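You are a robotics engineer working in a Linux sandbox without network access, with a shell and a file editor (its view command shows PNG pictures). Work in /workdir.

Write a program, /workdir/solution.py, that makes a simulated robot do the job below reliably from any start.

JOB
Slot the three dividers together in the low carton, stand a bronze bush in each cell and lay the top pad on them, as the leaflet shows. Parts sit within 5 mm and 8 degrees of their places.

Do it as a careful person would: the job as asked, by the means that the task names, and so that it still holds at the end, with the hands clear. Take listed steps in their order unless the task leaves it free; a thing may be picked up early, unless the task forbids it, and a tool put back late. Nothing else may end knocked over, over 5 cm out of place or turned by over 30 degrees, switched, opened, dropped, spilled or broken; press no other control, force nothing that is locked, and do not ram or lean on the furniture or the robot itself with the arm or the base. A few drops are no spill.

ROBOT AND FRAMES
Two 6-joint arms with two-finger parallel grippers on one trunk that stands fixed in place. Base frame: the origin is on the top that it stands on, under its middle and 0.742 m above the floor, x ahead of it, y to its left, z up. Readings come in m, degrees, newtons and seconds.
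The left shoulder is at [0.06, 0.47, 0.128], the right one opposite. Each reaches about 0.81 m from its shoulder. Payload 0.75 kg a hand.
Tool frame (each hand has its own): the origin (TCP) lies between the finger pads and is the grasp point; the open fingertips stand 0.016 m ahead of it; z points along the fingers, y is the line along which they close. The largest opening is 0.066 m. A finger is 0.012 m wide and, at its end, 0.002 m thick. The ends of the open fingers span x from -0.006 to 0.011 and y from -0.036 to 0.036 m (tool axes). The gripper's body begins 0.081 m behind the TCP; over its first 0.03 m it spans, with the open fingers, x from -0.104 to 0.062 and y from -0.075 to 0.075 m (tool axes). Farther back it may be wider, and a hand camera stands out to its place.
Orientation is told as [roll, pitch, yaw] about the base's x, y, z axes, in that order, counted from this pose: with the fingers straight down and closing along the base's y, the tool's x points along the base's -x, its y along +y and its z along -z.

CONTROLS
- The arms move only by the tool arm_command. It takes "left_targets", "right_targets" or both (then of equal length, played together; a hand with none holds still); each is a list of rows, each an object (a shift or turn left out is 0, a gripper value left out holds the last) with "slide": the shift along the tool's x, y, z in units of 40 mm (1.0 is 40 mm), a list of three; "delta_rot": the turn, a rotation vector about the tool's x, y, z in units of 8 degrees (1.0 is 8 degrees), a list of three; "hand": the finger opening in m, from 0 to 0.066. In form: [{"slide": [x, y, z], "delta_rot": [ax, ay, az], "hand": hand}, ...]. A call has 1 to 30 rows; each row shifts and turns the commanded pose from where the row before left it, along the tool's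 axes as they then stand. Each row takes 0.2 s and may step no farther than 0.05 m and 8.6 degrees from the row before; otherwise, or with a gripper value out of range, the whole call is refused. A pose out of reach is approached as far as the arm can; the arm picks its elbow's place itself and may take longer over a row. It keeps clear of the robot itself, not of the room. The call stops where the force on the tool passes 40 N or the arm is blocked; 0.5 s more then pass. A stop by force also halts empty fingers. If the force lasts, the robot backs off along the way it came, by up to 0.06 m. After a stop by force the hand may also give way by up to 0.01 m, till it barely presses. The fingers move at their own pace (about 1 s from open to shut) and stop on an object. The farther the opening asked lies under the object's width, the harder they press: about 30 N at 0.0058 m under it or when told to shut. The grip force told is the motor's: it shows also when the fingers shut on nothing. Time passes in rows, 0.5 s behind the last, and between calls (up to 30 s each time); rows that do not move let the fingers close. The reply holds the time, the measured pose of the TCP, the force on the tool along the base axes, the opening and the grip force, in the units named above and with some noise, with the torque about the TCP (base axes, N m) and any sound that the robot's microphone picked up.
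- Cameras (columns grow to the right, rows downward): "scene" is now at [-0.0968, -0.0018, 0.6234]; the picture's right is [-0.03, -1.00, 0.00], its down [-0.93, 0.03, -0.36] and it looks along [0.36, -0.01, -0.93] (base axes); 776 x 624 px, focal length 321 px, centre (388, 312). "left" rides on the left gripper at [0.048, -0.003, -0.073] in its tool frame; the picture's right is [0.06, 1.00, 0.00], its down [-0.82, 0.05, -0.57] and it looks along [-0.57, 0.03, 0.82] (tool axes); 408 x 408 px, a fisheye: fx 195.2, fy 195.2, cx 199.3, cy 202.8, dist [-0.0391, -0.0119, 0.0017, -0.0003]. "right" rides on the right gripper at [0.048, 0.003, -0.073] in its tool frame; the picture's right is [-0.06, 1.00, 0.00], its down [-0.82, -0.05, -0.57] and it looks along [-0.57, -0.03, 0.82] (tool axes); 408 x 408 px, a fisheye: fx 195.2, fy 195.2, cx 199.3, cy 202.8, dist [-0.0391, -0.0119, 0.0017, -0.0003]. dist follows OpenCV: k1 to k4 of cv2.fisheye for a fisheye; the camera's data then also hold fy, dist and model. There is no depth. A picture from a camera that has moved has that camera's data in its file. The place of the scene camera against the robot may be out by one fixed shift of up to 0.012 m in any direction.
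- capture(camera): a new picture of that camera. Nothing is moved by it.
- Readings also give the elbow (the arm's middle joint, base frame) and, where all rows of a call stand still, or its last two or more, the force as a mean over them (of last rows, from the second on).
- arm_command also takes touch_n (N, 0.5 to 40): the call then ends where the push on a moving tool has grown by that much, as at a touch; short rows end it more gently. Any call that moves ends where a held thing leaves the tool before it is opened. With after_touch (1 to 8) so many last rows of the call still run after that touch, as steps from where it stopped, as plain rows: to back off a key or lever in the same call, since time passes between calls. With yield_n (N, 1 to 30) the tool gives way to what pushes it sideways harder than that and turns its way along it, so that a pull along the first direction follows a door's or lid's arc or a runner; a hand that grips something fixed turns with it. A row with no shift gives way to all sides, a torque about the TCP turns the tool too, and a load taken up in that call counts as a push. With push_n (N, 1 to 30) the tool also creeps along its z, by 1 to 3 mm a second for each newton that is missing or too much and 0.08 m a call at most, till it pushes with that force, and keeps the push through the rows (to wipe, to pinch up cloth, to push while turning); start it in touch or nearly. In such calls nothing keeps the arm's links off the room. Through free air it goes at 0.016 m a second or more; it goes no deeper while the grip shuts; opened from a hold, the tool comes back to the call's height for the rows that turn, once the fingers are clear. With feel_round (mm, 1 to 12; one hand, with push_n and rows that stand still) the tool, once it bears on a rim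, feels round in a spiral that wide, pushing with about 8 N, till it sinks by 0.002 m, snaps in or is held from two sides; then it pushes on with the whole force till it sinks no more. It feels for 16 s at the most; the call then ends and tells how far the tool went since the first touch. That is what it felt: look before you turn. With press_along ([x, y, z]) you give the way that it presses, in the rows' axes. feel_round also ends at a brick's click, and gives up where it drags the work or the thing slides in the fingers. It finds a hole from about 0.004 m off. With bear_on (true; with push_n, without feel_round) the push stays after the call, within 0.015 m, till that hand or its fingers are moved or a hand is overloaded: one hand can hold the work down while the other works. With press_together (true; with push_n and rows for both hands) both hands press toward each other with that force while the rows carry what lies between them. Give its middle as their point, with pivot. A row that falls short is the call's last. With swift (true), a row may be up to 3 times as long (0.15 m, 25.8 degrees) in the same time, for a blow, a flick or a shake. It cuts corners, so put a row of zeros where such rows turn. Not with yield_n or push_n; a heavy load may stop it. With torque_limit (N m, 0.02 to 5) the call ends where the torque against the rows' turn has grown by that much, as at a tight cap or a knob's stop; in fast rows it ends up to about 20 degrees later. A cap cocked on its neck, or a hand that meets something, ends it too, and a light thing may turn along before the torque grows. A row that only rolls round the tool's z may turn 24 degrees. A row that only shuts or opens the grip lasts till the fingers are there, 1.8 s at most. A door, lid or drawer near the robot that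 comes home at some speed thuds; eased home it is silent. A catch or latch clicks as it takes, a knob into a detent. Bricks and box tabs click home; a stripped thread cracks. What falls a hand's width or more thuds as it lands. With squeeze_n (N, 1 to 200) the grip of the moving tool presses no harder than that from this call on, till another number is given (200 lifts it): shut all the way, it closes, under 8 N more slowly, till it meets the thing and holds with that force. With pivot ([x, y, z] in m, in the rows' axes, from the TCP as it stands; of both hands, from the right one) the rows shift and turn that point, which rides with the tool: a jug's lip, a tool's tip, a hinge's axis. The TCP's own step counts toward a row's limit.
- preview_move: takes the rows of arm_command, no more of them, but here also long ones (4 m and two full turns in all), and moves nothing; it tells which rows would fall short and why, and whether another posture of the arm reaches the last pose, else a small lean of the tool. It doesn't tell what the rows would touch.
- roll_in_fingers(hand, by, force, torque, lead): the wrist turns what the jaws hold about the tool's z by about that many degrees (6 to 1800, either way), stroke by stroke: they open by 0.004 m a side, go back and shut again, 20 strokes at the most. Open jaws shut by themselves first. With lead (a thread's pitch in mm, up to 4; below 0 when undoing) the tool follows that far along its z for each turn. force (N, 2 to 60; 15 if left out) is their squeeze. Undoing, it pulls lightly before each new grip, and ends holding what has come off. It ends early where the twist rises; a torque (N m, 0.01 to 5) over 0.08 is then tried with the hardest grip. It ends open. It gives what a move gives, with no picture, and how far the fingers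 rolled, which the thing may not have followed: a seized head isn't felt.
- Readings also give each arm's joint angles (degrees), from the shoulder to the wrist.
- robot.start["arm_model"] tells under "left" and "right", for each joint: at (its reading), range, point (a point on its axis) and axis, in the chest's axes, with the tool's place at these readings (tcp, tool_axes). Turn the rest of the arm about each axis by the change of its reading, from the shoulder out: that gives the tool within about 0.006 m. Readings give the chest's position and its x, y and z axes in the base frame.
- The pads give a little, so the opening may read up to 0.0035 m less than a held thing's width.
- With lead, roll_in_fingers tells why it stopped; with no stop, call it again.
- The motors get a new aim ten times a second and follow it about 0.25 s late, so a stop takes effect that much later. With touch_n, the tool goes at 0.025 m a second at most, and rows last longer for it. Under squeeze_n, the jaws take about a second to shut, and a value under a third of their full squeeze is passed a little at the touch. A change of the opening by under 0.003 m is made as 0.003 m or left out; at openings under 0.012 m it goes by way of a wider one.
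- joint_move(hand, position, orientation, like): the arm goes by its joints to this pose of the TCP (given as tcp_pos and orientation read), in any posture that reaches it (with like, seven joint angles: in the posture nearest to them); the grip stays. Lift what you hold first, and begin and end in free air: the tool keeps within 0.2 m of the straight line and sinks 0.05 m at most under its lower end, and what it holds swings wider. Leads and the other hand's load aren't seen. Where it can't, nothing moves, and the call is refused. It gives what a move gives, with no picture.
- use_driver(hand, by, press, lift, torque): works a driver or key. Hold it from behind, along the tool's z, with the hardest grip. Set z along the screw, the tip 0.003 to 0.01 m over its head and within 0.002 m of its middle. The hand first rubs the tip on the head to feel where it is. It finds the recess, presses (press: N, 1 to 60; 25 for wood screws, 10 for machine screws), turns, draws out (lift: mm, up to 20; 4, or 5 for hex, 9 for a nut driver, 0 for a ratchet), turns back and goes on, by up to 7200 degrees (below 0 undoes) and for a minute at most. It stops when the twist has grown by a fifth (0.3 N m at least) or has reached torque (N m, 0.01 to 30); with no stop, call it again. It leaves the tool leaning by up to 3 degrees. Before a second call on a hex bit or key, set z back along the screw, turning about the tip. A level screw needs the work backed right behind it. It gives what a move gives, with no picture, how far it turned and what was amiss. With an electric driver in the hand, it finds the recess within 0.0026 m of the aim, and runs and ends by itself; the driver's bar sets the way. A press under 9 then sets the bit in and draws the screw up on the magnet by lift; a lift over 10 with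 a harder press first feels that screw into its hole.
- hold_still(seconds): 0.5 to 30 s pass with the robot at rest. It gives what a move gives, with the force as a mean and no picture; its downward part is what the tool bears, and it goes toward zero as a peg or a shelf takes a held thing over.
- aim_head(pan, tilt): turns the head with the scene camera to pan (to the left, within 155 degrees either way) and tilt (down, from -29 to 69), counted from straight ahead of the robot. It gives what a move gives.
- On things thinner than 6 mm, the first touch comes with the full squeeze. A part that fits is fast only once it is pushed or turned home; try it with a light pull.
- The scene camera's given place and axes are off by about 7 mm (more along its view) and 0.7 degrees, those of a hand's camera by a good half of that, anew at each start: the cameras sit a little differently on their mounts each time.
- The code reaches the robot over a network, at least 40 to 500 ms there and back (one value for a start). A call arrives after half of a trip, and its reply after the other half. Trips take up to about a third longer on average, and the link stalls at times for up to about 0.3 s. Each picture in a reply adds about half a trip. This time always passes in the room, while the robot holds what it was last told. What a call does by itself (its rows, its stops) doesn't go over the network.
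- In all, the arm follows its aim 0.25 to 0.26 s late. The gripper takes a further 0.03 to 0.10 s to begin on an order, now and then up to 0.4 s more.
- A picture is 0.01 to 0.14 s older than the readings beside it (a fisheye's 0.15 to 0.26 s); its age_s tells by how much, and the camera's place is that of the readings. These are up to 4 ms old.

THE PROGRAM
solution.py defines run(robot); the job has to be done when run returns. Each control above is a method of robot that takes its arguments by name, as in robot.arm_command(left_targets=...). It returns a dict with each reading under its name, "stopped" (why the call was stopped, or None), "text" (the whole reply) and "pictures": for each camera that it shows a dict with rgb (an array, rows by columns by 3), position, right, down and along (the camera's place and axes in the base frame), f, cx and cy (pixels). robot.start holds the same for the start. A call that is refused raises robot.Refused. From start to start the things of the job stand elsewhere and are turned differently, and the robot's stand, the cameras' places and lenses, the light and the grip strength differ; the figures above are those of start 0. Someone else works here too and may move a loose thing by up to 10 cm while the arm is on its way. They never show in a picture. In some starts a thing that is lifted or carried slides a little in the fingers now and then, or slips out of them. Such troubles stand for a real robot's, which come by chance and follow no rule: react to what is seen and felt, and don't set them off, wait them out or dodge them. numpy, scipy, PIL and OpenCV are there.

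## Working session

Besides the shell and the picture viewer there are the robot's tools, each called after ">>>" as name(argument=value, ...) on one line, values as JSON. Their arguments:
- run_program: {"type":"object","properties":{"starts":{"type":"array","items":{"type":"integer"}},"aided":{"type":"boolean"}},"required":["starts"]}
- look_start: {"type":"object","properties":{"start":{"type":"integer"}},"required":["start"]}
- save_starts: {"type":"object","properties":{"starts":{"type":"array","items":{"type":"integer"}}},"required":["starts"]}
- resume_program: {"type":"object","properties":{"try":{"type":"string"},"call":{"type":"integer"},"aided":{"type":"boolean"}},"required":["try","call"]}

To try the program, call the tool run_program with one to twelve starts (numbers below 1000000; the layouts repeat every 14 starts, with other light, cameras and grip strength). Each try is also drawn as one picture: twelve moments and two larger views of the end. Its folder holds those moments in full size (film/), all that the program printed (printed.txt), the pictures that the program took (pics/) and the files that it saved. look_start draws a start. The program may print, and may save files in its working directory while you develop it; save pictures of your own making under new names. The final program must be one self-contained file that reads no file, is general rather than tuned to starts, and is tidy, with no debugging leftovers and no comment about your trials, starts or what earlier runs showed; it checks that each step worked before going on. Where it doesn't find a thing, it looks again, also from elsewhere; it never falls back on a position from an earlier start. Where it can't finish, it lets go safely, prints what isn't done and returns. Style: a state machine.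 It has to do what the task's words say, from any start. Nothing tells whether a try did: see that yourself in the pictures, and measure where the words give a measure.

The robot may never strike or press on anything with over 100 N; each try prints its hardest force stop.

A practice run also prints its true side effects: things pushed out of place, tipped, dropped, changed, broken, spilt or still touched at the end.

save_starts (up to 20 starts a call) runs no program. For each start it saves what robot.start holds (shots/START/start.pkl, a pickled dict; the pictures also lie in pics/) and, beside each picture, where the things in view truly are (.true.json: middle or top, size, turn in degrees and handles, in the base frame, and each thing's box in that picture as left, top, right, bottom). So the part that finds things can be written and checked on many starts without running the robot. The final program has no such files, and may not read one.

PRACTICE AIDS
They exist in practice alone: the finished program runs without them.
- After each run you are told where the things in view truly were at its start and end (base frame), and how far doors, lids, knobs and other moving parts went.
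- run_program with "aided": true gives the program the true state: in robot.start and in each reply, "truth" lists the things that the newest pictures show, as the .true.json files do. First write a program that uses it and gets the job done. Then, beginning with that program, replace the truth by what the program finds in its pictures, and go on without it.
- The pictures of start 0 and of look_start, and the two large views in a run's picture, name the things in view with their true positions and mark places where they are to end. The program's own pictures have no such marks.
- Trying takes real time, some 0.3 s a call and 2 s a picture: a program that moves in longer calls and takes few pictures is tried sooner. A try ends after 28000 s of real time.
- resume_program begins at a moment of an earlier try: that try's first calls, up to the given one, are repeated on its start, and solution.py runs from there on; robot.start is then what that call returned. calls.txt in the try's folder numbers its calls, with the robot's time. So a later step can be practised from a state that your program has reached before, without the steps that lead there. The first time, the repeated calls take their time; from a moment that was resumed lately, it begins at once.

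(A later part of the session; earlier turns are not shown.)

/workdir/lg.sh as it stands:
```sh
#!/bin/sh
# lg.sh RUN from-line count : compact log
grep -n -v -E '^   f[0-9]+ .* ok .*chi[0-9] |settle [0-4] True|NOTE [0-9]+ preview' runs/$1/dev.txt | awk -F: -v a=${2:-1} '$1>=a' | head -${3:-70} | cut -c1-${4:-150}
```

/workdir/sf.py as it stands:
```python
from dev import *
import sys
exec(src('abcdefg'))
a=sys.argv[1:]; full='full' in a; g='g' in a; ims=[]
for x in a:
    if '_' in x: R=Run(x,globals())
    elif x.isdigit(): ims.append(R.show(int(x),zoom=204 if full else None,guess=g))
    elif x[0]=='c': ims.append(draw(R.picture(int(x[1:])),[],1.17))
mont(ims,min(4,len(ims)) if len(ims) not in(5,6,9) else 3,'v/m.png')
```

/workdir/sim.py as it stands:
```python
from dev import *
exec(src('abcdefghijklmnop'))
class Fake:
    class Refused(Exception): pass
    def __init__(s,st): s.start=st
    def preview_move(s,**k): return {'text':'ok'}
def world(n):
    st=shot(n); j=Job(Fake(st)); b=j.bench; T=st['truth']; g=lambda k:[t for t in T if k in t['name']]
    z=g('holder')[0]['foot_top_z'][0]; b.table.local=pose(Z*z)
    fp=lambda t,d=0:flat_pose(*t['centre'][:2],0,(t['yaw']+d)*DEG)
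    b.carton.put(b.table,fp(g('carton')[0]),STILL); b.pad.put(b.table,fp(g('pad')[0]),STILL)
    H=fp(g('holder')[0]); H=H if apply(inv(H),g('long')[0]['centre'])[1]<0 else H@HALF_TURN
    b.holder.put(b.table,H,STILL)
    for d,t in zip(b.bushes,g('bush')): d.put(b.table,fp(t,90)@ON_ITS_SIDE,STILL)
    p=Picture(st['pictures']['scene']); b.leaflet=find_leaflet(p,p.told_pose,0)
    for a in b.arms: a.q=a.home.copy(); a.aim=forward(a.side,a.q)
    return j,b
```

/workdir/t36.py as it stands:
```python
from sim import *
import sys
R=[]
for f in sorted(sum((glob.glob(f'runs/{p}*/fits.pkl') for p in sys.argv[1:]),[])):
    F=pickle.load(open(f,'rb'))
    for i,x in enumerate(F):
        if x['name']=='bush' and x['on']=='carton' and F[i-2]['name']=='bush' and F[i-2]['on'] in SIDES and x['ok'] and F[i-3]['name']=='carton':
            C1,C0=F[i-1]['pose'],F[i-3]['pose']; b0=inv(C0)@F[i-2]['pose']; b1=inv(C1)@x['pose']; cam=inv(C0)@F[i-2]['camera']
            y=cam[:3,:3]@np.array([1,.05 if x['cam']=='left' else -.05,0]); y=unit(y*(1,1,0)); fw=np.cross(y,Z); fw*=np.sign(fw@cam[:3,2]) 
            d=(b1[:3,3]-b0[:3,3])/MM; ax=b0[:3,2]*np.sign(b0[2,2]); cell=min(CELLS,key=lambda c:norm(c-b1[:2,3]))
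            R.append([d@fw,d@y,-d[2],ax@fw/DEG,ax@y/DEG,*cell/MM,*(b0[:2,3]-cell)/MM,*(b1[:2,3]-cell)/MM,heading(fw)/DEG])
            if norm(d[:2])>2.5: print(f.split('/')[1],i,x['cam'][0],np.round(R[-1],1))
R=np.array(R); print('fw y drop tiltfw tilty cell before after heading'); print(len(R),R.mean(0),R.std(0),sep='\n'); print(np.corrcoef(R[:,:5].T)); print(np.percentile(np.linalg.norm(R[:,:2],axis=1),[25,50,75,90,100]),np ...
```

```bash
cd /workdir && for d in runs/020*; do echo == $d; grep -E 'TRUE|BELIEF' $d/dev.txt | tail -4 | cut -c1-330; grep inhand $d/dev.txt | tail -3; done; python3 t36.py 020; ls runs/020_start147
```

```text
== runs/020_start147
   BELIEF long (-0.1 -0.2 7.1 y0 t1) short(18.6 -0.0 6.9 y-0 t1) short(-19.2 0.1 6.8 y0 t0) bush(-39.2 19.2 30.7 y-0 t0) bush(-0.9 -19.5 30.7 y-0 t0) bush(39.7 20.1 31.1 y0 t0) bush(0.2 20.2 31.0 y0 t0) bush(-38.4 -20.6 31.2 y0 t1) bush(38.0 -17.4 31.1 y-0 t0)
   TRUE long (0 0 30 y0 t0) short(19 -1 30 y0 t1) short(-19 -0 30 y0 t0) bronz(38 -17 31 y-0 t180) bronz(-0 20 31 y0 t0) bronz(-38 -21 31 y-0 t0) bronz(39 20 31 y0 t180) bronz(-1 -19 31 y0 t180) bronz(-40 19 31 y-0 t0)
   BELIEF top p(-0.4 -1.5 57.0 y-0 t1) long (-0.1 -0.2 7.1 y0 t1) short(18.6 -0.0 6.9 y-0 t1) short(-19.2 0.1 6.8 y-0 t0) bush(-39.2 19.2 30.7 y-0 t0) bush(-0.9 -19.5 30.7 y-0 t0) bush(39.7 20.1 31.1 y0 t0) bush(0.2 20.2 31.0 y0 t0) bush(-38.4 -20.6 31.2 y0 t1) bush(38.0 -17.4 31.1 y-0 t0)
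   TRUE long (0 0 30 y0 t0) short(19 -1 30 y0 t1) short(-19 -0 30 y0 t0) bronz(38 -16 31 y-0 t180) bronz(-0 20 31 y0 t0) bronz(-38 -21 31 y-0 t0) bronz(39 21 31 y0 t180) bronz(-1 -19 31 y0 t180) bronz(-40 19 31 y-0 t0) top p(-1 -2 69 y0 t0)
   inhand top [  3.7 -12.    8.6] axis [-0.4 -0.8] w 0.005
   inhand top [  3.6 -11.9   7.9] axis [ 0.1 -0.7] w 0.005
   inhand top [  3.6 -11.9   8.6] axis [ 0.1 -0.7] w 0.005
== runs/020_start150
   BELIEF long (-0.1 -0.5 6.8 y0 t0) short(-18.7 -0.3 6.9 y0 t0) short(19.5 0.3 6.7 y0 t1) bush(0.1 19.7 30.8 y-0 t0) bush(37.8 19.9 31.2 y-0 t0) bush(38.8 -19.8 30.9 y-0 t1) bush(-38.5 20.2 31.1 y-0 t1) bush(1.0 -20.4 30.8 y0 t0) bush(-39.0 -19.2 30.8 y0 t0)
   TRUE long (0 0 30 y0 t0) short(19 0 30 y0 t0) short(-19 -0 30 y0 t0) bronz(-0 20 31 y-0 t0) bronz(0 -20 31 y-0 t0) bronz(-38 19 31 y0 t180) bronz(39 -20 31 y-0 t0) bronz(-37 -20 31 y0 t180) bronz(39 19 31 y-0 t180)
   BELIEF top p(-1.5 0.6 56.9 y-0 t0) long (-0.1 -0.5 6.8 y0 t0) short(-18.7 -0.3 6.9 y0 t0) short(19.5 0.3 6.7 y0 t1) bush(0.1 19.7 30.8 y-0 t0) bush(37.8 19.9 31.2 y-0 t0) bush(38.8 -19.8 30.9 y-0 t1) bush(-38.6 20.2 31.1 y-0 t1) bush(1.0 -20.4 30.8 y0 t0) bush(-39.0 -19.2 30.8 y0 t0)
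   TRUE long (0 0 30 y0 t0) short(19 0 30 y0 t0) short(-19 -0 30 y0 t0) bronz(-0 20 31 y-0 t0) bronz(0 -20 31 y-0 t0) bronz(-38 19 31 y0 t180) bronz(39 -20 31 y-0 t0) bronz(-37 -20 31 y0 t180) bronz(39 19 31 y-0 t180) top p(2 -1 69 y0 t0)
   inhand top [  4.2 -11.9   8.5] axis [ 0.2 -0.7] w 0.005
   inhand top [  4.2 -11.8   8.3] axis [ 0.2 -0.6] w 0.005
   inhand top [  4.3 -11.9   8.4] axis [ 2.  -0.6] w 0.005
== runs/020_start155
   BELIEF long (0.2 -0.5 6.8 y0 t0) short(19.6 -0.0 6.9 y0 t0) short(-18.6 -0.5 6.8 y-0 t0) bush(-38.7 19.5 31.1 y0 t0) bush(-38.9 -20.0 30.8 y0 t0) bush(39.4 -20.9 30.9 y-0 t1) bush(1.3 19.5 31.3 y0 t0) bush(39.6 19.8 31.0 y0 t0) bush(1.2 -20.0 30.9 y0 t1)
   TRUE long (0 0 30 y0 t0) short(19 0 30 y0 t0) short(-18 -0 30 y0 t0) bronz(1 -19 31 y0 t180) bronz(39 -20 31 y0 t0) bronz(-38 19 31 y0 t180) bronz(2 20 31 y-0 t0) bronz(-39 -20 31 y0 t180) bronz(40 21 31 y-0 t0)
   BELIEF top p(0.1 -0.3 57.2 y0 t0) long (0.2 -0.5 6.8 y0 t0) short(19.6 -0.1 6.9 y-0 t0) short(-18.6 -0.5 6.8 y-0 t0) bush(-38.7 19.5 31.1 y0 t0) bush(-38.9 -20.0 30.8 y0 t0) bush(39.4 -20.9 30.9 y-0 t1) bush(1.3 19.5 31.3 y0 t0) bush(39.6 19.8 31.0 y0 t0) bush(1.2 -20.0 30.9 y0 t1)
   TRUE long (0 0 30 y0 t0) short(19 0 30 y0 t0) short(-18 -0 30 y0 t0) bronz(1 -19 31 y0 t180) bronz(39 -20 31 y0 t0) bronz(-38 19 31 y0 t180) bronz(1 20 31 y-0 t0) bronz(-39 -20 31 y0 t180) bronz(39 21 31 y-0 t0) top p(0 0 69 y1 t0)
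   inhand top [  3.8 -11.6   8.7] axis [-0.2 -0.8] w 0.0046
   inhand top [  3.8 -11.6   8.6] axis [-0.2 -0.8] w 0.0046
   inhand top [  4.2 -11.7   8.6] axis [ 0.4 -0.8] w 0.0046
== runs/020_start158
   BELIEF long (1.1 -0.8 6.9 y2 t0) short(20.2 0.4 6.9 y-0 t0) short(-18.0 -1.0 6.7 y0 t0) bush(38.3 -19.6 31.2 y-0 t1) bush(-37.9 19.1 30.8 y0 t0) bush(0.9 -20.0 30.8 y0 t0) bush(2.0 19.4 30.8 y0 t0) bush(39.6 20.4 30.8 y-0 t0) bush(-37.1 -19.9 30.7 y0 t0)
   TRUE long (1 -1 30 y3 t0) short(20 0 30 y0 t0) short(-18 -1 30 y1 t0) bronz(2 19 31 y-0 t0) bronz(2 -19 31 y0 t180) bronz(-38 18 31 y0 t180) bronz(38 -19 31 y0 t0) bronz(39 21 31 y-0 t0) bronz(-37 -20 31 y-0 t180)
   BELIEF top p(0.8 0.2 57.1 y0 t1) long (1.1 -0.8 6.8 y2 t0) short(20.2 0.3 6.9 y-0 t0) short(-18.0 -1.0 6.7 y0 t0) bush(38.3 -19.6 31.2 y-0 t1) bush(-37.9 19.1 30.8 y0 t0) bush(0.9 -20.0 30.8 y0 t0) bush(2.0 19.4 30.8 y0 t0) bush(39.7 20.4 30.8 y-0 t0) bush(-37.1 -19.9 30.7 y0 t0)
   TRUE long (1 -1 30 y3 t0) short(20 0 30 y0 t0) short(-18 -1 30 y1 t0) bronz(2 19 31 y-0 t0) bronz(2 -19 31 y0 t180) bronz(-38 18 31 y0 t180) bronz(37 -19 31 y0 t0) bronz(39 21 31 y-0 t0) bronz(-37 -20 31 y-0 t180) top p(0 0 69 y1 t0)
   inhand top [  3.5 -12.2   9.8] axis [ 0.7 -1.1] w 0.0049
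   inhand top [  3.3 -12.2  10.4] axis [ 0.8 -1. ] w 0.0049
   inhand top [  3.4 -12.2  10.3] axis [ 1.7 -0.9] w 0.0049
== runs/020_start159
   BELIEF long (-0.2 -0.6 6.9 y2 t0) short(-18.2 -0.6 7.0 y0 t2) short(19.0 -0.0 7.0 y0 t0) bush(-40.1 18.1 31.0 y0 t1) bush(0.1 -19.8 30.8 y0 t1) bush(38.4 -21.1 31.1 y-0 t0) bush(-0.8 19.0 30.7 y0 t0) bush(38.8 19.9 31.1 y-0 t0) bush(-38.6 -21.3 30.7 y-0 t1)
   TRUE long (-1 -1 30 y2 t0) short(-19 -1 30 y0 t2) short(18 -1 30 y0 t0) bronz(0 -20 31 y-0 t180) bronz(-40 17 31 y-0 t0) bronz(38 20 31 y-0 t180) bronz(-39 -22 31 y0 t0) bronz(-1 19 31 y-0 t0) bronz(38 -21 31 y-0 t180)
   BELIEF top p(0.6 -0.3 57.3 y-0 t0) long (-0.2 -0.6 6.9 y2 t0) short(-18.2 -0.7 7.0 y1 t2) short(19.0 -0.0 7.0 y0 t0) bush(-40.1 18.1 31.0 y0 t1) bush(0.1 -19.8 30.8 y0 t1) bush(38.4 -21.1 31.1 y-0 t0) bush(-0.8 19.0 30.7 y0 t0) bush(38.8 19.9 31.1 y-0 t0) bush(-38.6 -21.3 30.7 y-0 t1)
   TRUE long (-1 -1 30 y2 t0) short(-19 -1 30 y0 t2) short(18 -1 30 y0 t0) bronz(0 -20 31 y-0 t180) bronz(-40 17 31 y-0 t0) bronz(38 20 31 y-0 t180) bronz(-39 -22 31 y0 t0) bronz(-1 19 31 y-0 t0) bronz(38 -21 31 y-0 t180) top p(0 -1 69 y0 t0)
   inhand top [  3.2 -12.    9.6] axis [ 0.4 -1. ] w 0.0048
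   inhand top [  3.4 -12.    9.1] axis [ 0.4 -1. ] w 0.0048
   inhand top [  3.6 -12.    8.9] axis [ 0.1 -1. ] w 0.0048
== runs/020_start160
   BELIEF long (0.4 -0.1 6.9 y-1 t0) short(19.4 0.0 6.7 y-2 t0) short(-18.2 0.0 6.9 y-2 t0) bush(36.6 -18.4 30.9 y0 t0) bush(38.8 18.8 31.2 y0 t0) bush(-0.9 -21.1 30.9 y-0 t0) bush(-38.5 20.4 31.1 y-0 t0) bush(0.5 19.8 31.1 y-0 t0) bush(-39.0 -19.7 30.7 y0 t0)
   TRUE long (1 -0 30 y-1 t0) short(19 0 30 y-2 t1) short(-19 1 30 y-3 t2) bronz(35 -18 31 y-0 t180) bronz(-0 20 31 y0 t180) bronz(-40 -19 31 y0 t0) bronz(-2 -21 31 y-0 t0) bronz(39 19 31 y0 t180) bronz(-38 20 31 y0 t180)
   BELIEF top p(0.3 -0.0 57.2 y0 t1) long (0.4 -0.1 6.9 y-1 t0) short(19.4 0.0 6.7 y-2 t0) short(-18.2 -0.0 6.9 y-3 t0) bush(36.6 -18.4 30.9 y0 t0) bush(38.8 18.8 31.2 y0 t0) bush(-0.9 -21.1 30.9 y-0 t0) bush(-38.5 20.4 31.1 y-0 t0) bush(0.5 19.8 31.1 y-0 t0) bush(-39.0 -19.7 30.6 y0 t0)
   TRUE long (0 0 30 y-1 t0) short(19 0 30 y-2 t1) short(-19 1 30 y-3 t2) bronz(35 -18 31 y-0 t180) bronz(-0 20 31 y0 t180) bronz(-40 -19 31 y0 t0) bronz(-2 -21 31 y-0 t0) bronz(38 19 31 y0 t180) bronz(-38 20 31 y0 t180) top p(-1 0 69 y0 t0)
   inhand top [  3.1 -12.    9.3] axis [ 0.3 -1. ] w 0.005
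   inhand top [  3.  -12.1   9.9] axis [ 0.4 -0.8] w 0.005
   inhand top [  3.3 -12.1   9.3] axis [ 0.9 -0.8] w 0.005
020_start147 379 r [ 139.6  -86.     3.6   -0.8   -0.1   38.4   19.4 -151.6  -62.2    0.2   -0.4   53.8]
020_start147 388 r [ 76.  -71.5   2.7  -0.2  -0.3 -38.4 -19.4 -98.7  34.1  -0.3  -0.7  23.8]
020_start147 397 r [-57.8  87.9   1.6  -4.2  -1.2   0.   19.4 104.   -6.   -1.   -0.4  53.6]
020_start160 147 r [  2.7  -0.1   7.4  -2.    0.4   0.  -19.4   1.9   0.6   2.8  -1.9 -71.1]
fw y drop tiltfw tilty cell before after heading
36
[  4.67  -1.43   7.35   0.    -0.04   2.13  -1.08  -3.9   -1.01   0.21  -0.27 -11.82]
[27.8  23.68  2.3   0.95  0.3  32.56 19.37 34.58 11.86  0.93  0.94 95.39]
[[ 1.   -0.94 -0.24  0.12  0.14]
 [-0.94  1.    0.08 -0.35 -0.29]
 [-0.24  0.08  1.    0.38  0.5 ]
 [ 0.12 -0.35  0.38  1.    0.45]
 [ 0.14 -0.29  0.5   0.45  1.  ]]
[  0.57   0.97   1.32   2.4  163.96] [0.89 1.1  1.51 1.89 3.36]
calls.txt
dev.txt
film
film.png
fits.pkl
hunts2.pkl
log.pkl
mov.pkl
pics
printed.txt
solution.py
```

```bash
cd /workdir && ./lg.sh 020_start147 385 75 220
```

```text
385:   TRUE long (-1 0 30 y1 t0) short(18 0 30 y0 t0) short(-20 -0 30 y0 t0) bronz(38 -16 31 y-0 t180) bronz(-39 -20 31 y-0 t0) bronz(-2 -19 31 y0 t0)
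386:[929s c513] survey
387:[951s c520] choose
388:   hold usual [ 0.  0. 14.] points [-0.7  0.  -0.7] closes [0. 1. 0.] opening 0.05 from table
389:[963s c522] pick left bush [104.  95.  11.] [-62.   3. 128. -55.  50. 107.] 0.0659
395:   grip 0.0295 25.1
396:[983s c536] carry left bush [103.  96.  85.] [-62.   2. 127. -53.  51. 105.] 0.0295
398:[983s c537] lay_aside
400:[1007s c548] survey
401:[1014s c552] choose
402:   hold usual [ 0. 12. 27.] points [ 0.  0. -1.] closes [0. 1. 0.] opening 0.017 from table
403:[1027s c554] pick left bush [ 76. 118.  21.] [-87.   1. 110.   2.  70. -90.] 0.0659
409:   grip 0.005 25.4
410:[1045s c566] carry left bush [ 77. 117.  93.] [-87.   1. 109.   3.  70. -87.] 0.005
412:   inhand top [  3.9 -12.1   4.8] axis [-16.8  -1.2] w 0.005
413:[1062s c572] enter left bush [ 88. -35. 101.] [-82.  39.  52. -10. 100. -56.] 0.005
418:   inhand top [  3.7 -11.9   8.2] axis [ 0.8 -0.7] w 0.005
419:   lower 76..65 -0.5 -0.1 -1.3 | -0.7 0.6 -0.9 | 0.3 1.2 -1.6
424:   inhand top [  3.6 -12.    9. ] axis [ 0.4 -0.4] w 0.005
426:   lower 62..53 -0.3 -0.7 0.3 | 0.9 -1.4 -0.3
427:[1075s c582] insert
432:   inhand top [  3.5 -12.1   9.7] axis [ 0.5 -0.2] w 0.005
434:   lower 51..10 -0.3 -0.2 1.2 | -0.5 0.7 0.2 | -0.1 -1.0 0.9 | -0.3 -0.6 -0.6 | -0.2 0.3 -0.1 | -0.3 0.1 0.6 | -0.1 -0.1 -1.4 | -0.4 -0.3 -0.7 | -0.3 0.2 -2.8 | -0.4 -0.6 -0.2
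439:   inhand top [  1.3 -12.   20.3] axis [17.6 -0.3] w 0.005
440:Setback: the bush did not go home.
441:[1094s c599] recover
442:[1113s c605] carry left bush [ 82. -31.  96.] [-87.  29.  66.   3.  84. -59.] 0.005
444:   inhand top [  0.4 -12.1  19.5] axis [13.2 -0.4] w 0.005
445:[1128s c610] enter left bush [ 88. -35. 104.] [-82.  29.  66. -10.  80.  67.] 0.005
450:   f254 right bush@left ok s0.78 n28 chi12 0.7 -0.4 9.6 -0.2 -10.5 -0.1
456:   inhand top [  3.  -12.    9.7] axis [ 0.8 -0.3] w 0.005
457:   lower 76..65 -0.4 -0.0 -1.1 | -0.3 0.3 1.4 | -0.3 -1.1 -0.2
468:   inhand top [  3.3 -12.    9.3] axis [ 0.8 -0.2] w 0.005
470:   lower 62..53 0.3 -0.3 -0.7 | 0.2 -1.5 1.7
471:[1142s c621] insert
482:   inhand top [  3.5 -12.1   8.7] axis [ 0.7 -0.2] w 0.005
484:   lower 51..10 0.2 1.8 -2.2 | 0.5 0.4 0.0 | 0.4 -0.4 0.3 | 0.6 -0.6 1.2 | 0.4 0.4 -1.3 | 0.4 0.4 -0.8 | 0.4 0.5 -0.2 | 0.5 -0.8 1.5 | 0.4 1.1 -1.3 | 0.3 -0.6 1.7
494:   inhand top [  3.6 -12.    8.2] axis [ 0.7 -0.1] w 0.005
495:[1161s c638] release
496:[1171s c642] check
507:   BELIEF long (-0.6 -0.2 7.0 y1 t1) short(19.0 0.2 6.8 y0 t0) short(-19.5 0.3 6.6 y-0 t0) bush(-1.4 19.1 30.8 y0 t0) bush(-38.9 -20.3 30.9 y0 t1) bush(-0.8 -19.2 30.9 y0 t0) bush(38.1 -17.4 31.1 y-0 t0)
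508:   TRUE long (-1 0 30 y1 t0) short(18 0 30 y0 t0) short(-20 -0 30 y0 t0) bronz(38 -16 31 y-0 t180) bronz(-39 -20 31 y-0 t0) bronz(-2 -19 31 y0 t0) bronz(-2 19 31 y-0 t180)
509:[1171s c644] survey
510:[1187s c649] choose
511:   hold usual [ 0.  0. 14.] points [-0.7  0.  -0.7] closes [0. 1. 0.] opening 0.05 from table
512:[1203s c652] pick left bush [198. 376.  10.] [-42.   5. 124.   5.  93. 165.] 0.0659
518:   grip 0.0288 25.5
519:[1222s c665] carry left bush [195. 376.  85.] [-39.   4. 124.   5.  94. 167.] 0.0288
521:[1222s c666] lay_aside
523:[1249s c677] survey
524:[1256s c681] choose
525:   hold usual [ 0. 12. 27.] points [ 0.  0. -1.] closes [0. 1. 0.] opening 0.017 from table
526:[1268s c683] pick left bush [146. 120.  20.] [-76.   3. 107.   3.  69. -49.] 0.0659
532:   grip 0.005 25.0
533:[1288s c697] carry left bush [146. 118.  94.] [-76.   3. 106.   3.  71. -49.] 0.005
535:   inhand top [  4.1 -12.    9.4] axis [-0.3 -0.9] w 0.005
536:[1308s c703] enter left bush [ 92. -70. 102.] [-87.  39.  50.   2.  92. -89.] 0.005
541:   inhand top [  4.1 -12.    9.8] axis [-0.2 -0.7] w 0.005
542:   lower 76..65 1.1 -1.3 -1.5 | 0.9 -1.1 1.1 | 1.0 -0.4 -0.1
547:   inhand top [  4.  -12.    9.8] axis [-0.2 -0.5] w 0.005
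549:   lower 62..53 -0.3 -0.6 -0.0 | -0.3 1.7 -2.0
550:[1320s c714] insert
555:   inhand top [  4.  -12.1  10.1] axis [-0.  -0.5] w 0.005
557:   lower 51..8 -0.4 0.2 -2.9 | -0.2 -0.5 1.6 | -0.1 -1.5 2.2 | -0.2 -0.8 0.6 | -0.4 -0.9 2.1 | -0.1 0.7 -0.5 | 0.9 0.6 -0.4 | 1.0 -1.1 4.2 | 1.0 0.1 -1.2 | -1.1 1.2 -1.5 | 0.5 -0.4 0.6
562:   inhand top [  3.9 -12.1  10.1] axis [ 0.1 -0.4] w 0.005
563:[1341s c732] release
564:[1352s c736] check
575:   BELIEF long (-0.4 -0.0 7.0 y0 t1) short(19.0 0.3 6.8 y0 t0) short(-19.1 0.1 6.6 y0 t0) bush(-39.1 19.3 30.7 y-0 t0) bush(-1.4 19.1 30.8 y0 t0) bush(-38.9 -20.4 30.9 y0 t1) bush(-0.8 -19.2 30.9 y0 t0) bush(38.1 -17
576:   TRUE long (0 0 30 y1 t0) short(18 0 30 y0 t0) short(-19 -0 30 y1 t0) bronz(38 -16 31 y-0 t180) bronz(-39 -20 31 y-0 t0) bronz(-2 -19 31 y0 t0) bronz(-2 19 31 y-0 t180) bronz(-39 20 31 y-0 t0)
577:[1352s c738] survey
578:[1370s c744] choose
579:   hold usual [ 0.  0. 14.] points [-0.7  0.  -0.7] closes [0. 1. 0.] opening 0.05 from table
580:[1378s c746] pick right bush [ 162. -138.   10.] [ 62. -12. 146.  66.  20. -76.] 0.0659
586:   grip 0.0292 25.7
587:[1397s c759] carry right bush [ 162. -141.   81.] [ 64. -13. 146.  63.  19. -72.] 0.0292
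```

```bash
cd /workdir && sed -n '410,412p;435,439p' runs/020_start147/dev.txt; sed -n '585,625p' runs/020_start158/dev.txt | cut -c1-200; ./lg.sh 020_start147 680 60 200
```

```text
[1045s c566] carry left bush [ 77. 117.  93.] [-87.   1. 109.   3.  70. -87.] 0.005
   f232 left bush@left ok s0.75 n26 chi2 7.8 -0.2 5.3 -0.0 -17.1 -0.3
   inhand top [  3.9 -12.1   4.8] axis [-16.8  -1.2] w 0.005
   f245 right carton@table ok s0.82 n95 chi0 -0.0 -0.1 -0.0 0.0 -0.0 -0.0
   f246 right bush@left ok s0.83 n18 chi0 -0.5 0.0 0.3 0.0 0.5 0.0
   f247 left carton@table ok s0.91 n121 chi2 -0.4 -0.3 0.2 0.1 0.0 0.1
   f248 left bush@left ok s0.66 n30 chi4 -4.9 0.1 -9.8 -0.1 17.0 0.1
   inhand top [  1.3 -12.   20.3] axis [17.6 -0.3] w 0.005
   settle 1 True [-0.6  0.6 -1.1] 0.4
   lower 62..53 -0.4 0.8 -1.7 | -0.7 0.8 -2.0
[1296s c753] insert
   f324 right carton@table ok s0.81 n98 chi0 0.1 -0.0 -0.1 0.0 -0.0 -0.0
   f325 right bush@left ok s0.74 n35 chi1 -0.2 -0.0 -0.9 0.0 0.8 0.0
   f326 left carton@table ok s0.92 n147 chi2 0.2 -0.4 0.2 -0.0 -0.0 0.0
   f327 left bush@left ok s0.52 n48 chi6 -2.3 0.0 0.8 0.0 4.0 0.0
   inhand top [  4.2 -11.9   9.2] axis [ 4.6 -0.7] w 0.0048
   settle 4 True [ 0.4  0.4 -1.3] 0.3
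   lower 51..8 -0.6 0.2 -2.0 | -0.5 0.3 -0.3 | -1.0 0.9 -0.9 | 0.3 0.3 0.8 | -0.2 0.2 0.8 | -1.0 0.0 0.8 | -0.0 0.1 0.8 | -0.3 -0.2 -0.7 | -0.7 0.0 -0.2 | -0.6 -0.0 -0.5
   f328 right carton@table ok s0.77 n92 chi1 -0.1 -0.1 -0.1 0.0 -0.1 0.0
   f329 right bush@left ok s0.90 n18 chi0 0.6 0.0 0.1 0.0 -0.2 0.0
   f330 left carton@table ok s0.86 n110 chi3 -0.3 0.3 0.6 -0.1 -0.0 0.1
   f331 left bush@left ok s0.71 n30 chi3 -6.6 -0.1 2.0 -0.0 10.3 0.1
   inhand top [  5.8 -11.9   7.2] axis [14.5 -0.7] w 0.0048
Setback: the bush did not go home.
[1316s c772] recover
[1337s c778] carry left bush [169. -55. 105.] [-80.  38.  51.   3.  87. -35.] 0.0048
   f332 left bush@left ok s0.46 n56 chi1 0.4 0.2 0.5 0.1 -0.7 -0.0
   inhand top [  5.6 -11.9   6.7] axis [13.8 -0.6] w 0.0048
[1350s c784] enter left bush [176. -55. 101.] [-82.  30.  66.   9.  73. -38.] 0.0048
   f333 right carton@table ok s0.80 n97 chi0 -0.4 -0.3 -0.1 -0.0 0.0 -0.0
   f334 right long divider@carton ok s0.83 n17 chi0 0.0 0.0 -0.0 -0.0 -0.1 0.2
   f335 right bush@left ok s0.72 n43 chi10 6.2 -0.1 -1.9 0.0 -8.9 -0.1
   f336 left carton@table ok s0.82 n143 chi5 -1.4 0.1 -0.2 0.1 0.3 0.1
   f337 left long divider@carton ok s0.84 n52 chi0 -0.3 -0.2 0.1 -0.1 -0.1 0.1
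   f338 left short divider@carton ok s0.90 n39 chi0 -0.3 0.2 0.1 -0.0 -0.0 0.4
   f339 left short divider@carton ok s0.86 n40 chi0 0.1 -0.3 0.1 -0.0 0.1 0.4
   f340 left bush@left ok s0.67 n51 chi6 1.8 -0.1 -0.3 -0.0 -4.3 -0.0
   inhand top [  3.5 -11.9   9.8] axis [ 0.6 -0.6] w 0.0048
   lower 76..65 -0.1 1.6 -1.7 | 0.1 -0.6 0.6 | -0.6 0.9 -3.1
   f341 right carton@table ok s0.83 n98 chi0 0.1 -0.0 -0.0 0.0 -0.0 0.0
   f342 right long divider@carton ok s0.82 n14 chi0 0.0 0.0 -0.0 -0.0 -0.1 0.0
   f343 right bush@left ok s0.71 n42 chi8 -0.5 -0.2 -2.3 0.1 -0.1 0.0
   f344 left carton@table ok s0.89 n146 chi3 -0.5 0.5 -0.4 0.1 0.1 0.1
   f345 left long divider@carton ok s0.85 n50 chi0 -0.0 0.1 0.1 -0.0 -0.0 -0.1
   f346 left short divider@carton ok s0.90 n41 chi0 -0.0 -0.1 0.1 0.0 0.1 -0.2
   f347 left short divider@carton ok s0.89 n32 chi0 -0.0 0.2 0.0 0.0 -0.1 -0.1
   f348 left bush@left ok s0.67 n53 chi1 -0.5 0.1 -0.5 0.2 -0.2 -0.0
   inhand top [  4.3 -11.9  12.2] axis [ 0.3 -0.5] w 0.0048
   settle 4 True [ 0.5  1.3 -1. ] 0.4
681:[1647s c890] carry right bush [84.  4. 99.] [  87.   24.   75.   -5.   84. -140.] 0.0047
682:[1647s c890] lay_aside
684:   inhand top [  3.7 -12.1  11.7] axis [-0.6 -1. ] w 0.0047
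685:[1668s c900] survey
686:[1677s c904] choose
687:   hold MAKESHIFT [ 0. 12. 29.] points [ 0.  0. -1.] closes [0. 1. 0.] opening 0.0095 from carton
688:[1690s c906] pick right bush [131. -68.  26.] [80. 15. 90. -3. 77. 33.] 0.0659
697:   settle 9 False [0.2 1.7 3.9] 0.9
698:   grip 0.005 24.7
701:[1722s c931] carry right bush [128. -71.  89.] [81. 16. 89. -3. 79. 33.] 0.0047
702:[1722s c931] lay_aside
704:   inhand top [  3.7 -11.8  16. ] axis [-3.6 -0.4] w 0.0047
705:[1742s c941] survey
706:[1752s c945] choose
707:   hold MAKESHIFT [ 0. 12. 29.] points [ 0.  0. -1.] closes [0. 1. 0.] opening 0.0095 from carton
708:[1765s c947] pick right bush [ 88. -34.  26.] [ 86.  19.  84.  -5.  79. 129.] 0.0659
714:   f400 right carton@table ok s0.74 n158 chi13 0.6 -0.3 0.8 -0.2 -0.1 -0.1
717:   settle 9 False [0.  1.5 3.5] 0.6
718:   grip 0.005 25.0
721:[1795s c971] carry right bush [ 90. -38.  89.] [ 85.  20.  83.  -5.  81. 128.] 0.0047
722:[1795s c971] lay_aside
723:   NOTE 974 arm_command stopped in row 9 (right hand): the held thing left the tool; the commanded pose is now the measured one
724:Setback: the right arm did not get there: stopped in row 9 (right hand): the held thing left the tool; the commanded pose is now the measured one.
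725:[1807s c974] recover
726:[1814s c978] survey
727:   LOST ['bush']
729:[1825s c983] choose
730:   hold usual [-18.   0.  42.] points [ 0.  0. -1.] closes [0. 1. 0.] opening 0.02 from carton
731:[1834s c985] pick right short divider [105. -13.   2.] [86. 22. 81. -4. 80. 71.] 0.0659
733:   f406 right short divider@carton ok s0.70 n33 chi17 -0.6 -0.7 0.0 -0.2 1.6 -2.8
740:   grip 0.0029 25.2
741:[1847s c994] insert
745:   lower 2..-1 0.1 0.1 3.6
748:[1852s c999] release
749:[1862s c1004] check
755:   BELIEF long (-0.8 -0.3 7.0 y0 t0) short(18.6 -0.5 6.1 y-0 t0) short(-19.9 -0.1 6.8 y6 t0) bush(-39.2 19.2 30.8 y-0 t0) bush(38.0 -17.4 31.1 y-0 t0)
756:   TRUE
757:[1862s c1005] survey
758:[1870s c1008] choose
759:   hold usual [-18.   0.  42.] points [ 0.  0. -1.] closes [0. 1. 0.] opening 0.02 from carton
760:[1882s c1011] pick right short divider [109. -51.   2.] [  82.   16.   90.   -4.   76. -112.] 0.0659
769:   grip 0.0029 24.1
770:[1895s c1020] insert
774:   lower 2..-1 0.1 0.7 1.8
777:[1898s c1024] release
778:[1909s c1029] check
784:   BELIEF long (-0.4 -0.5 7.0 y1 t1) short(18.8 0.0 6.4 y0 t1) short(-18.9 0.3 6.1 y0 t0) bush(-39.2 19.2 30.7 y-0 t0) bush(38.0 -17.4 31.1 y-0 t0)
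785:   TRUE
786:[1909s c1030] survey
787:[1920s c1034] choose
788:   hold usual [ 0. 12. 27.] points [ 0.  0. -1.] closes [0. 1. 0.] opening 0.017 from table
789:[1935s c1036] pick right bush [ 107. -170.   20.] [ 83.  -5. 117.  -4.  72. -39.] 0.0659
795:   grip 0.005 24.9
796:[1955s c1049] carry right bush [ 106. -173.   94.] [ 83.  -6. 117.  -3.  72. -43.] 0.0047
798:   inhand top [  3.4 -12.   11.6] axis [-0.5 -1.1] w 0.0047
799:[1966s c1054] enter right bush [123. -30. 100.] [ 83.  19.  83.  -4.  82. -69.] 0.0047
804:   inhand top [  3.7 -12.1  11.1] axis [-0.3 -0.9] w 0.0047
805:   lower 76..65 0.2 -0.4 -0.3 | 0.2 0.0 -0.0 | -2.0 -0.3 -0.9
808:   f445 right carton@table ok s0.83 n154 chi14 0.3 1.1 0.3 -0.0 -0.1 -0.0
810:   inhand top [  3.8 -12.1  11. ] axis [-0.1 -0.8] w 0.0047
```

```bash
cd /workdir && python3 sf.py 020_start147 232 240 248 246 && ./lg.sh 020_start147 630 42 240
```

```text
630:   inhand top [  3.9 -11.9   9.2] axis [-1.5 -0.8] w 0.005
631:[1502s c822] release
632:[1512s c826] check
643:   BELIEF long (-0.7 -0.3 7.0 y0 t1) short(18.6 0.2 7.0 y8 t1) short(-19.8 -0.0 6.8 y0 t0) bush(-39.2 19.3 30.8 y-0 t0) bush(38.6 19.3 30.9 y0 t0) bush(-1.4 19.1 30.8 y0 t0) bush(-38.9 -20.4 30.9 y0 t1) bush(-0.8 -19.2 30.9 y0 t0) bush(
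644:   TRUE long (-1 0 30 y1 t0) short(18 0 30 y8 t0) short(-20 -0 30 y1 t2) bronz(38 -16 31 y-0 t180) bronz(-39 -20 31 y-0 t0) bronz(-2 -19 31 y0 t0) bronz(-2 19 31 y-0 t180) bronz(38 20 31 y-0 t180) bronz(-39 20 31 y-0 t0)
645:[1512s c828] survey
646:[1534s c835] choose
647:   hold MAKESHIFT [ 0. 12. 29.] points [ 0.  0. -1.] closes [0. 1. 0.] opening 0.0095 from carton
648:[1550s c837] pick right bush [126. -30.  26.] [82. 22. 79. -3. 81. 35.] 0.0659
658:   grip 0.005 24.5
661:[1573s c855] carry right bush [126. -32.  97.] [82. 21. 80. -3. 82. 35.] 0.005
662:[1573s c855] lay_aside
664:   inhand top [  3.8 -12.2  12.7] axis [-1.  -1.1] w 0.005
665:[1594s c865] survey
666:[1606s c870] choose
667:   hold MAKESHIFT [ 0. 12. 29.] points [ 0.  0. -1.] closes [0. 1. 0.] opening 0.0095 from carton
668:[1624s c873] pick right bush [84.  6. 26.] [  87.   24.   75.   -5.   84. -140.] 0.0659
678:   grip 0.0047 24.9
681:[1647s c890] carry right bush [84.  4. 99.] [  87.   24.   75.   -5.   84. -140.] 0.0047
682:[1647s c890] lay_aside
684:   inhand top [  3.7 -12.1  11.7] axis [-0.6 -1. ] w 0.0047
685:[1668s c900] survey
686:[1677s c904] choose
687:   hold MAKESHIFT [ 0. 12. 29.] points [ 0.  0. -1.] closes [0. 1. 0.] opening 0.0095 from carton
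688:[1690s c906] pick right bush [131. -68.  26.] [80. 15. 90. -3. 77. 33.] 0.0659
697:   settle 9 False [0.2 1.7 3.9] 0.9
698:   grip 0.005 24.7
701:[1722s c931] carry right bush [128. -71.  89.] [81. 16. 89. -3. 79. 33.] 0.0047
702:[1722s c931] lay_aside
704:   inhand top [  3.7 -11.8  16. ] axis [-3.6 -0.4] w 0.0047
705:[1742s c941] survey
706:[1752s c945] choose
707:   hold MAKESHIFT [ 0. 12. 29.] points [ 0.  0. -1.] closes [0. 1. 0.] opening 0.0095 from carton
708:[1765s c947] pick right bush [ 88. -34.  26.] [ 86.  19.  84.  -5.  79. 129.] 0.0659
714:   f400 right carton@table ok s0.74 n158 chi13 0.6 -0.3 0.8 -0.2 -0.1 -0.1
717:   settle 9 False [0.  1.5 3.5] 0.6
718:   grip 0.005 25.0
721:[1795s c971] carry right bush [ 90. -38.  89.] [ 85.  20.  83.  -5.  81. 128.] 0.0047
722:[1795s c971] lay_aside
723:   NOTE 974 arm_command stopped in row 9 (right hand): the held thing left the tool; the commanded pose is now the measured one
724:Setback: the right arm did not get there: stopped in row 9 (right hand): the held thing left the tool; the commanded pose is now the measured one.
725:[1807s c974] recover
```

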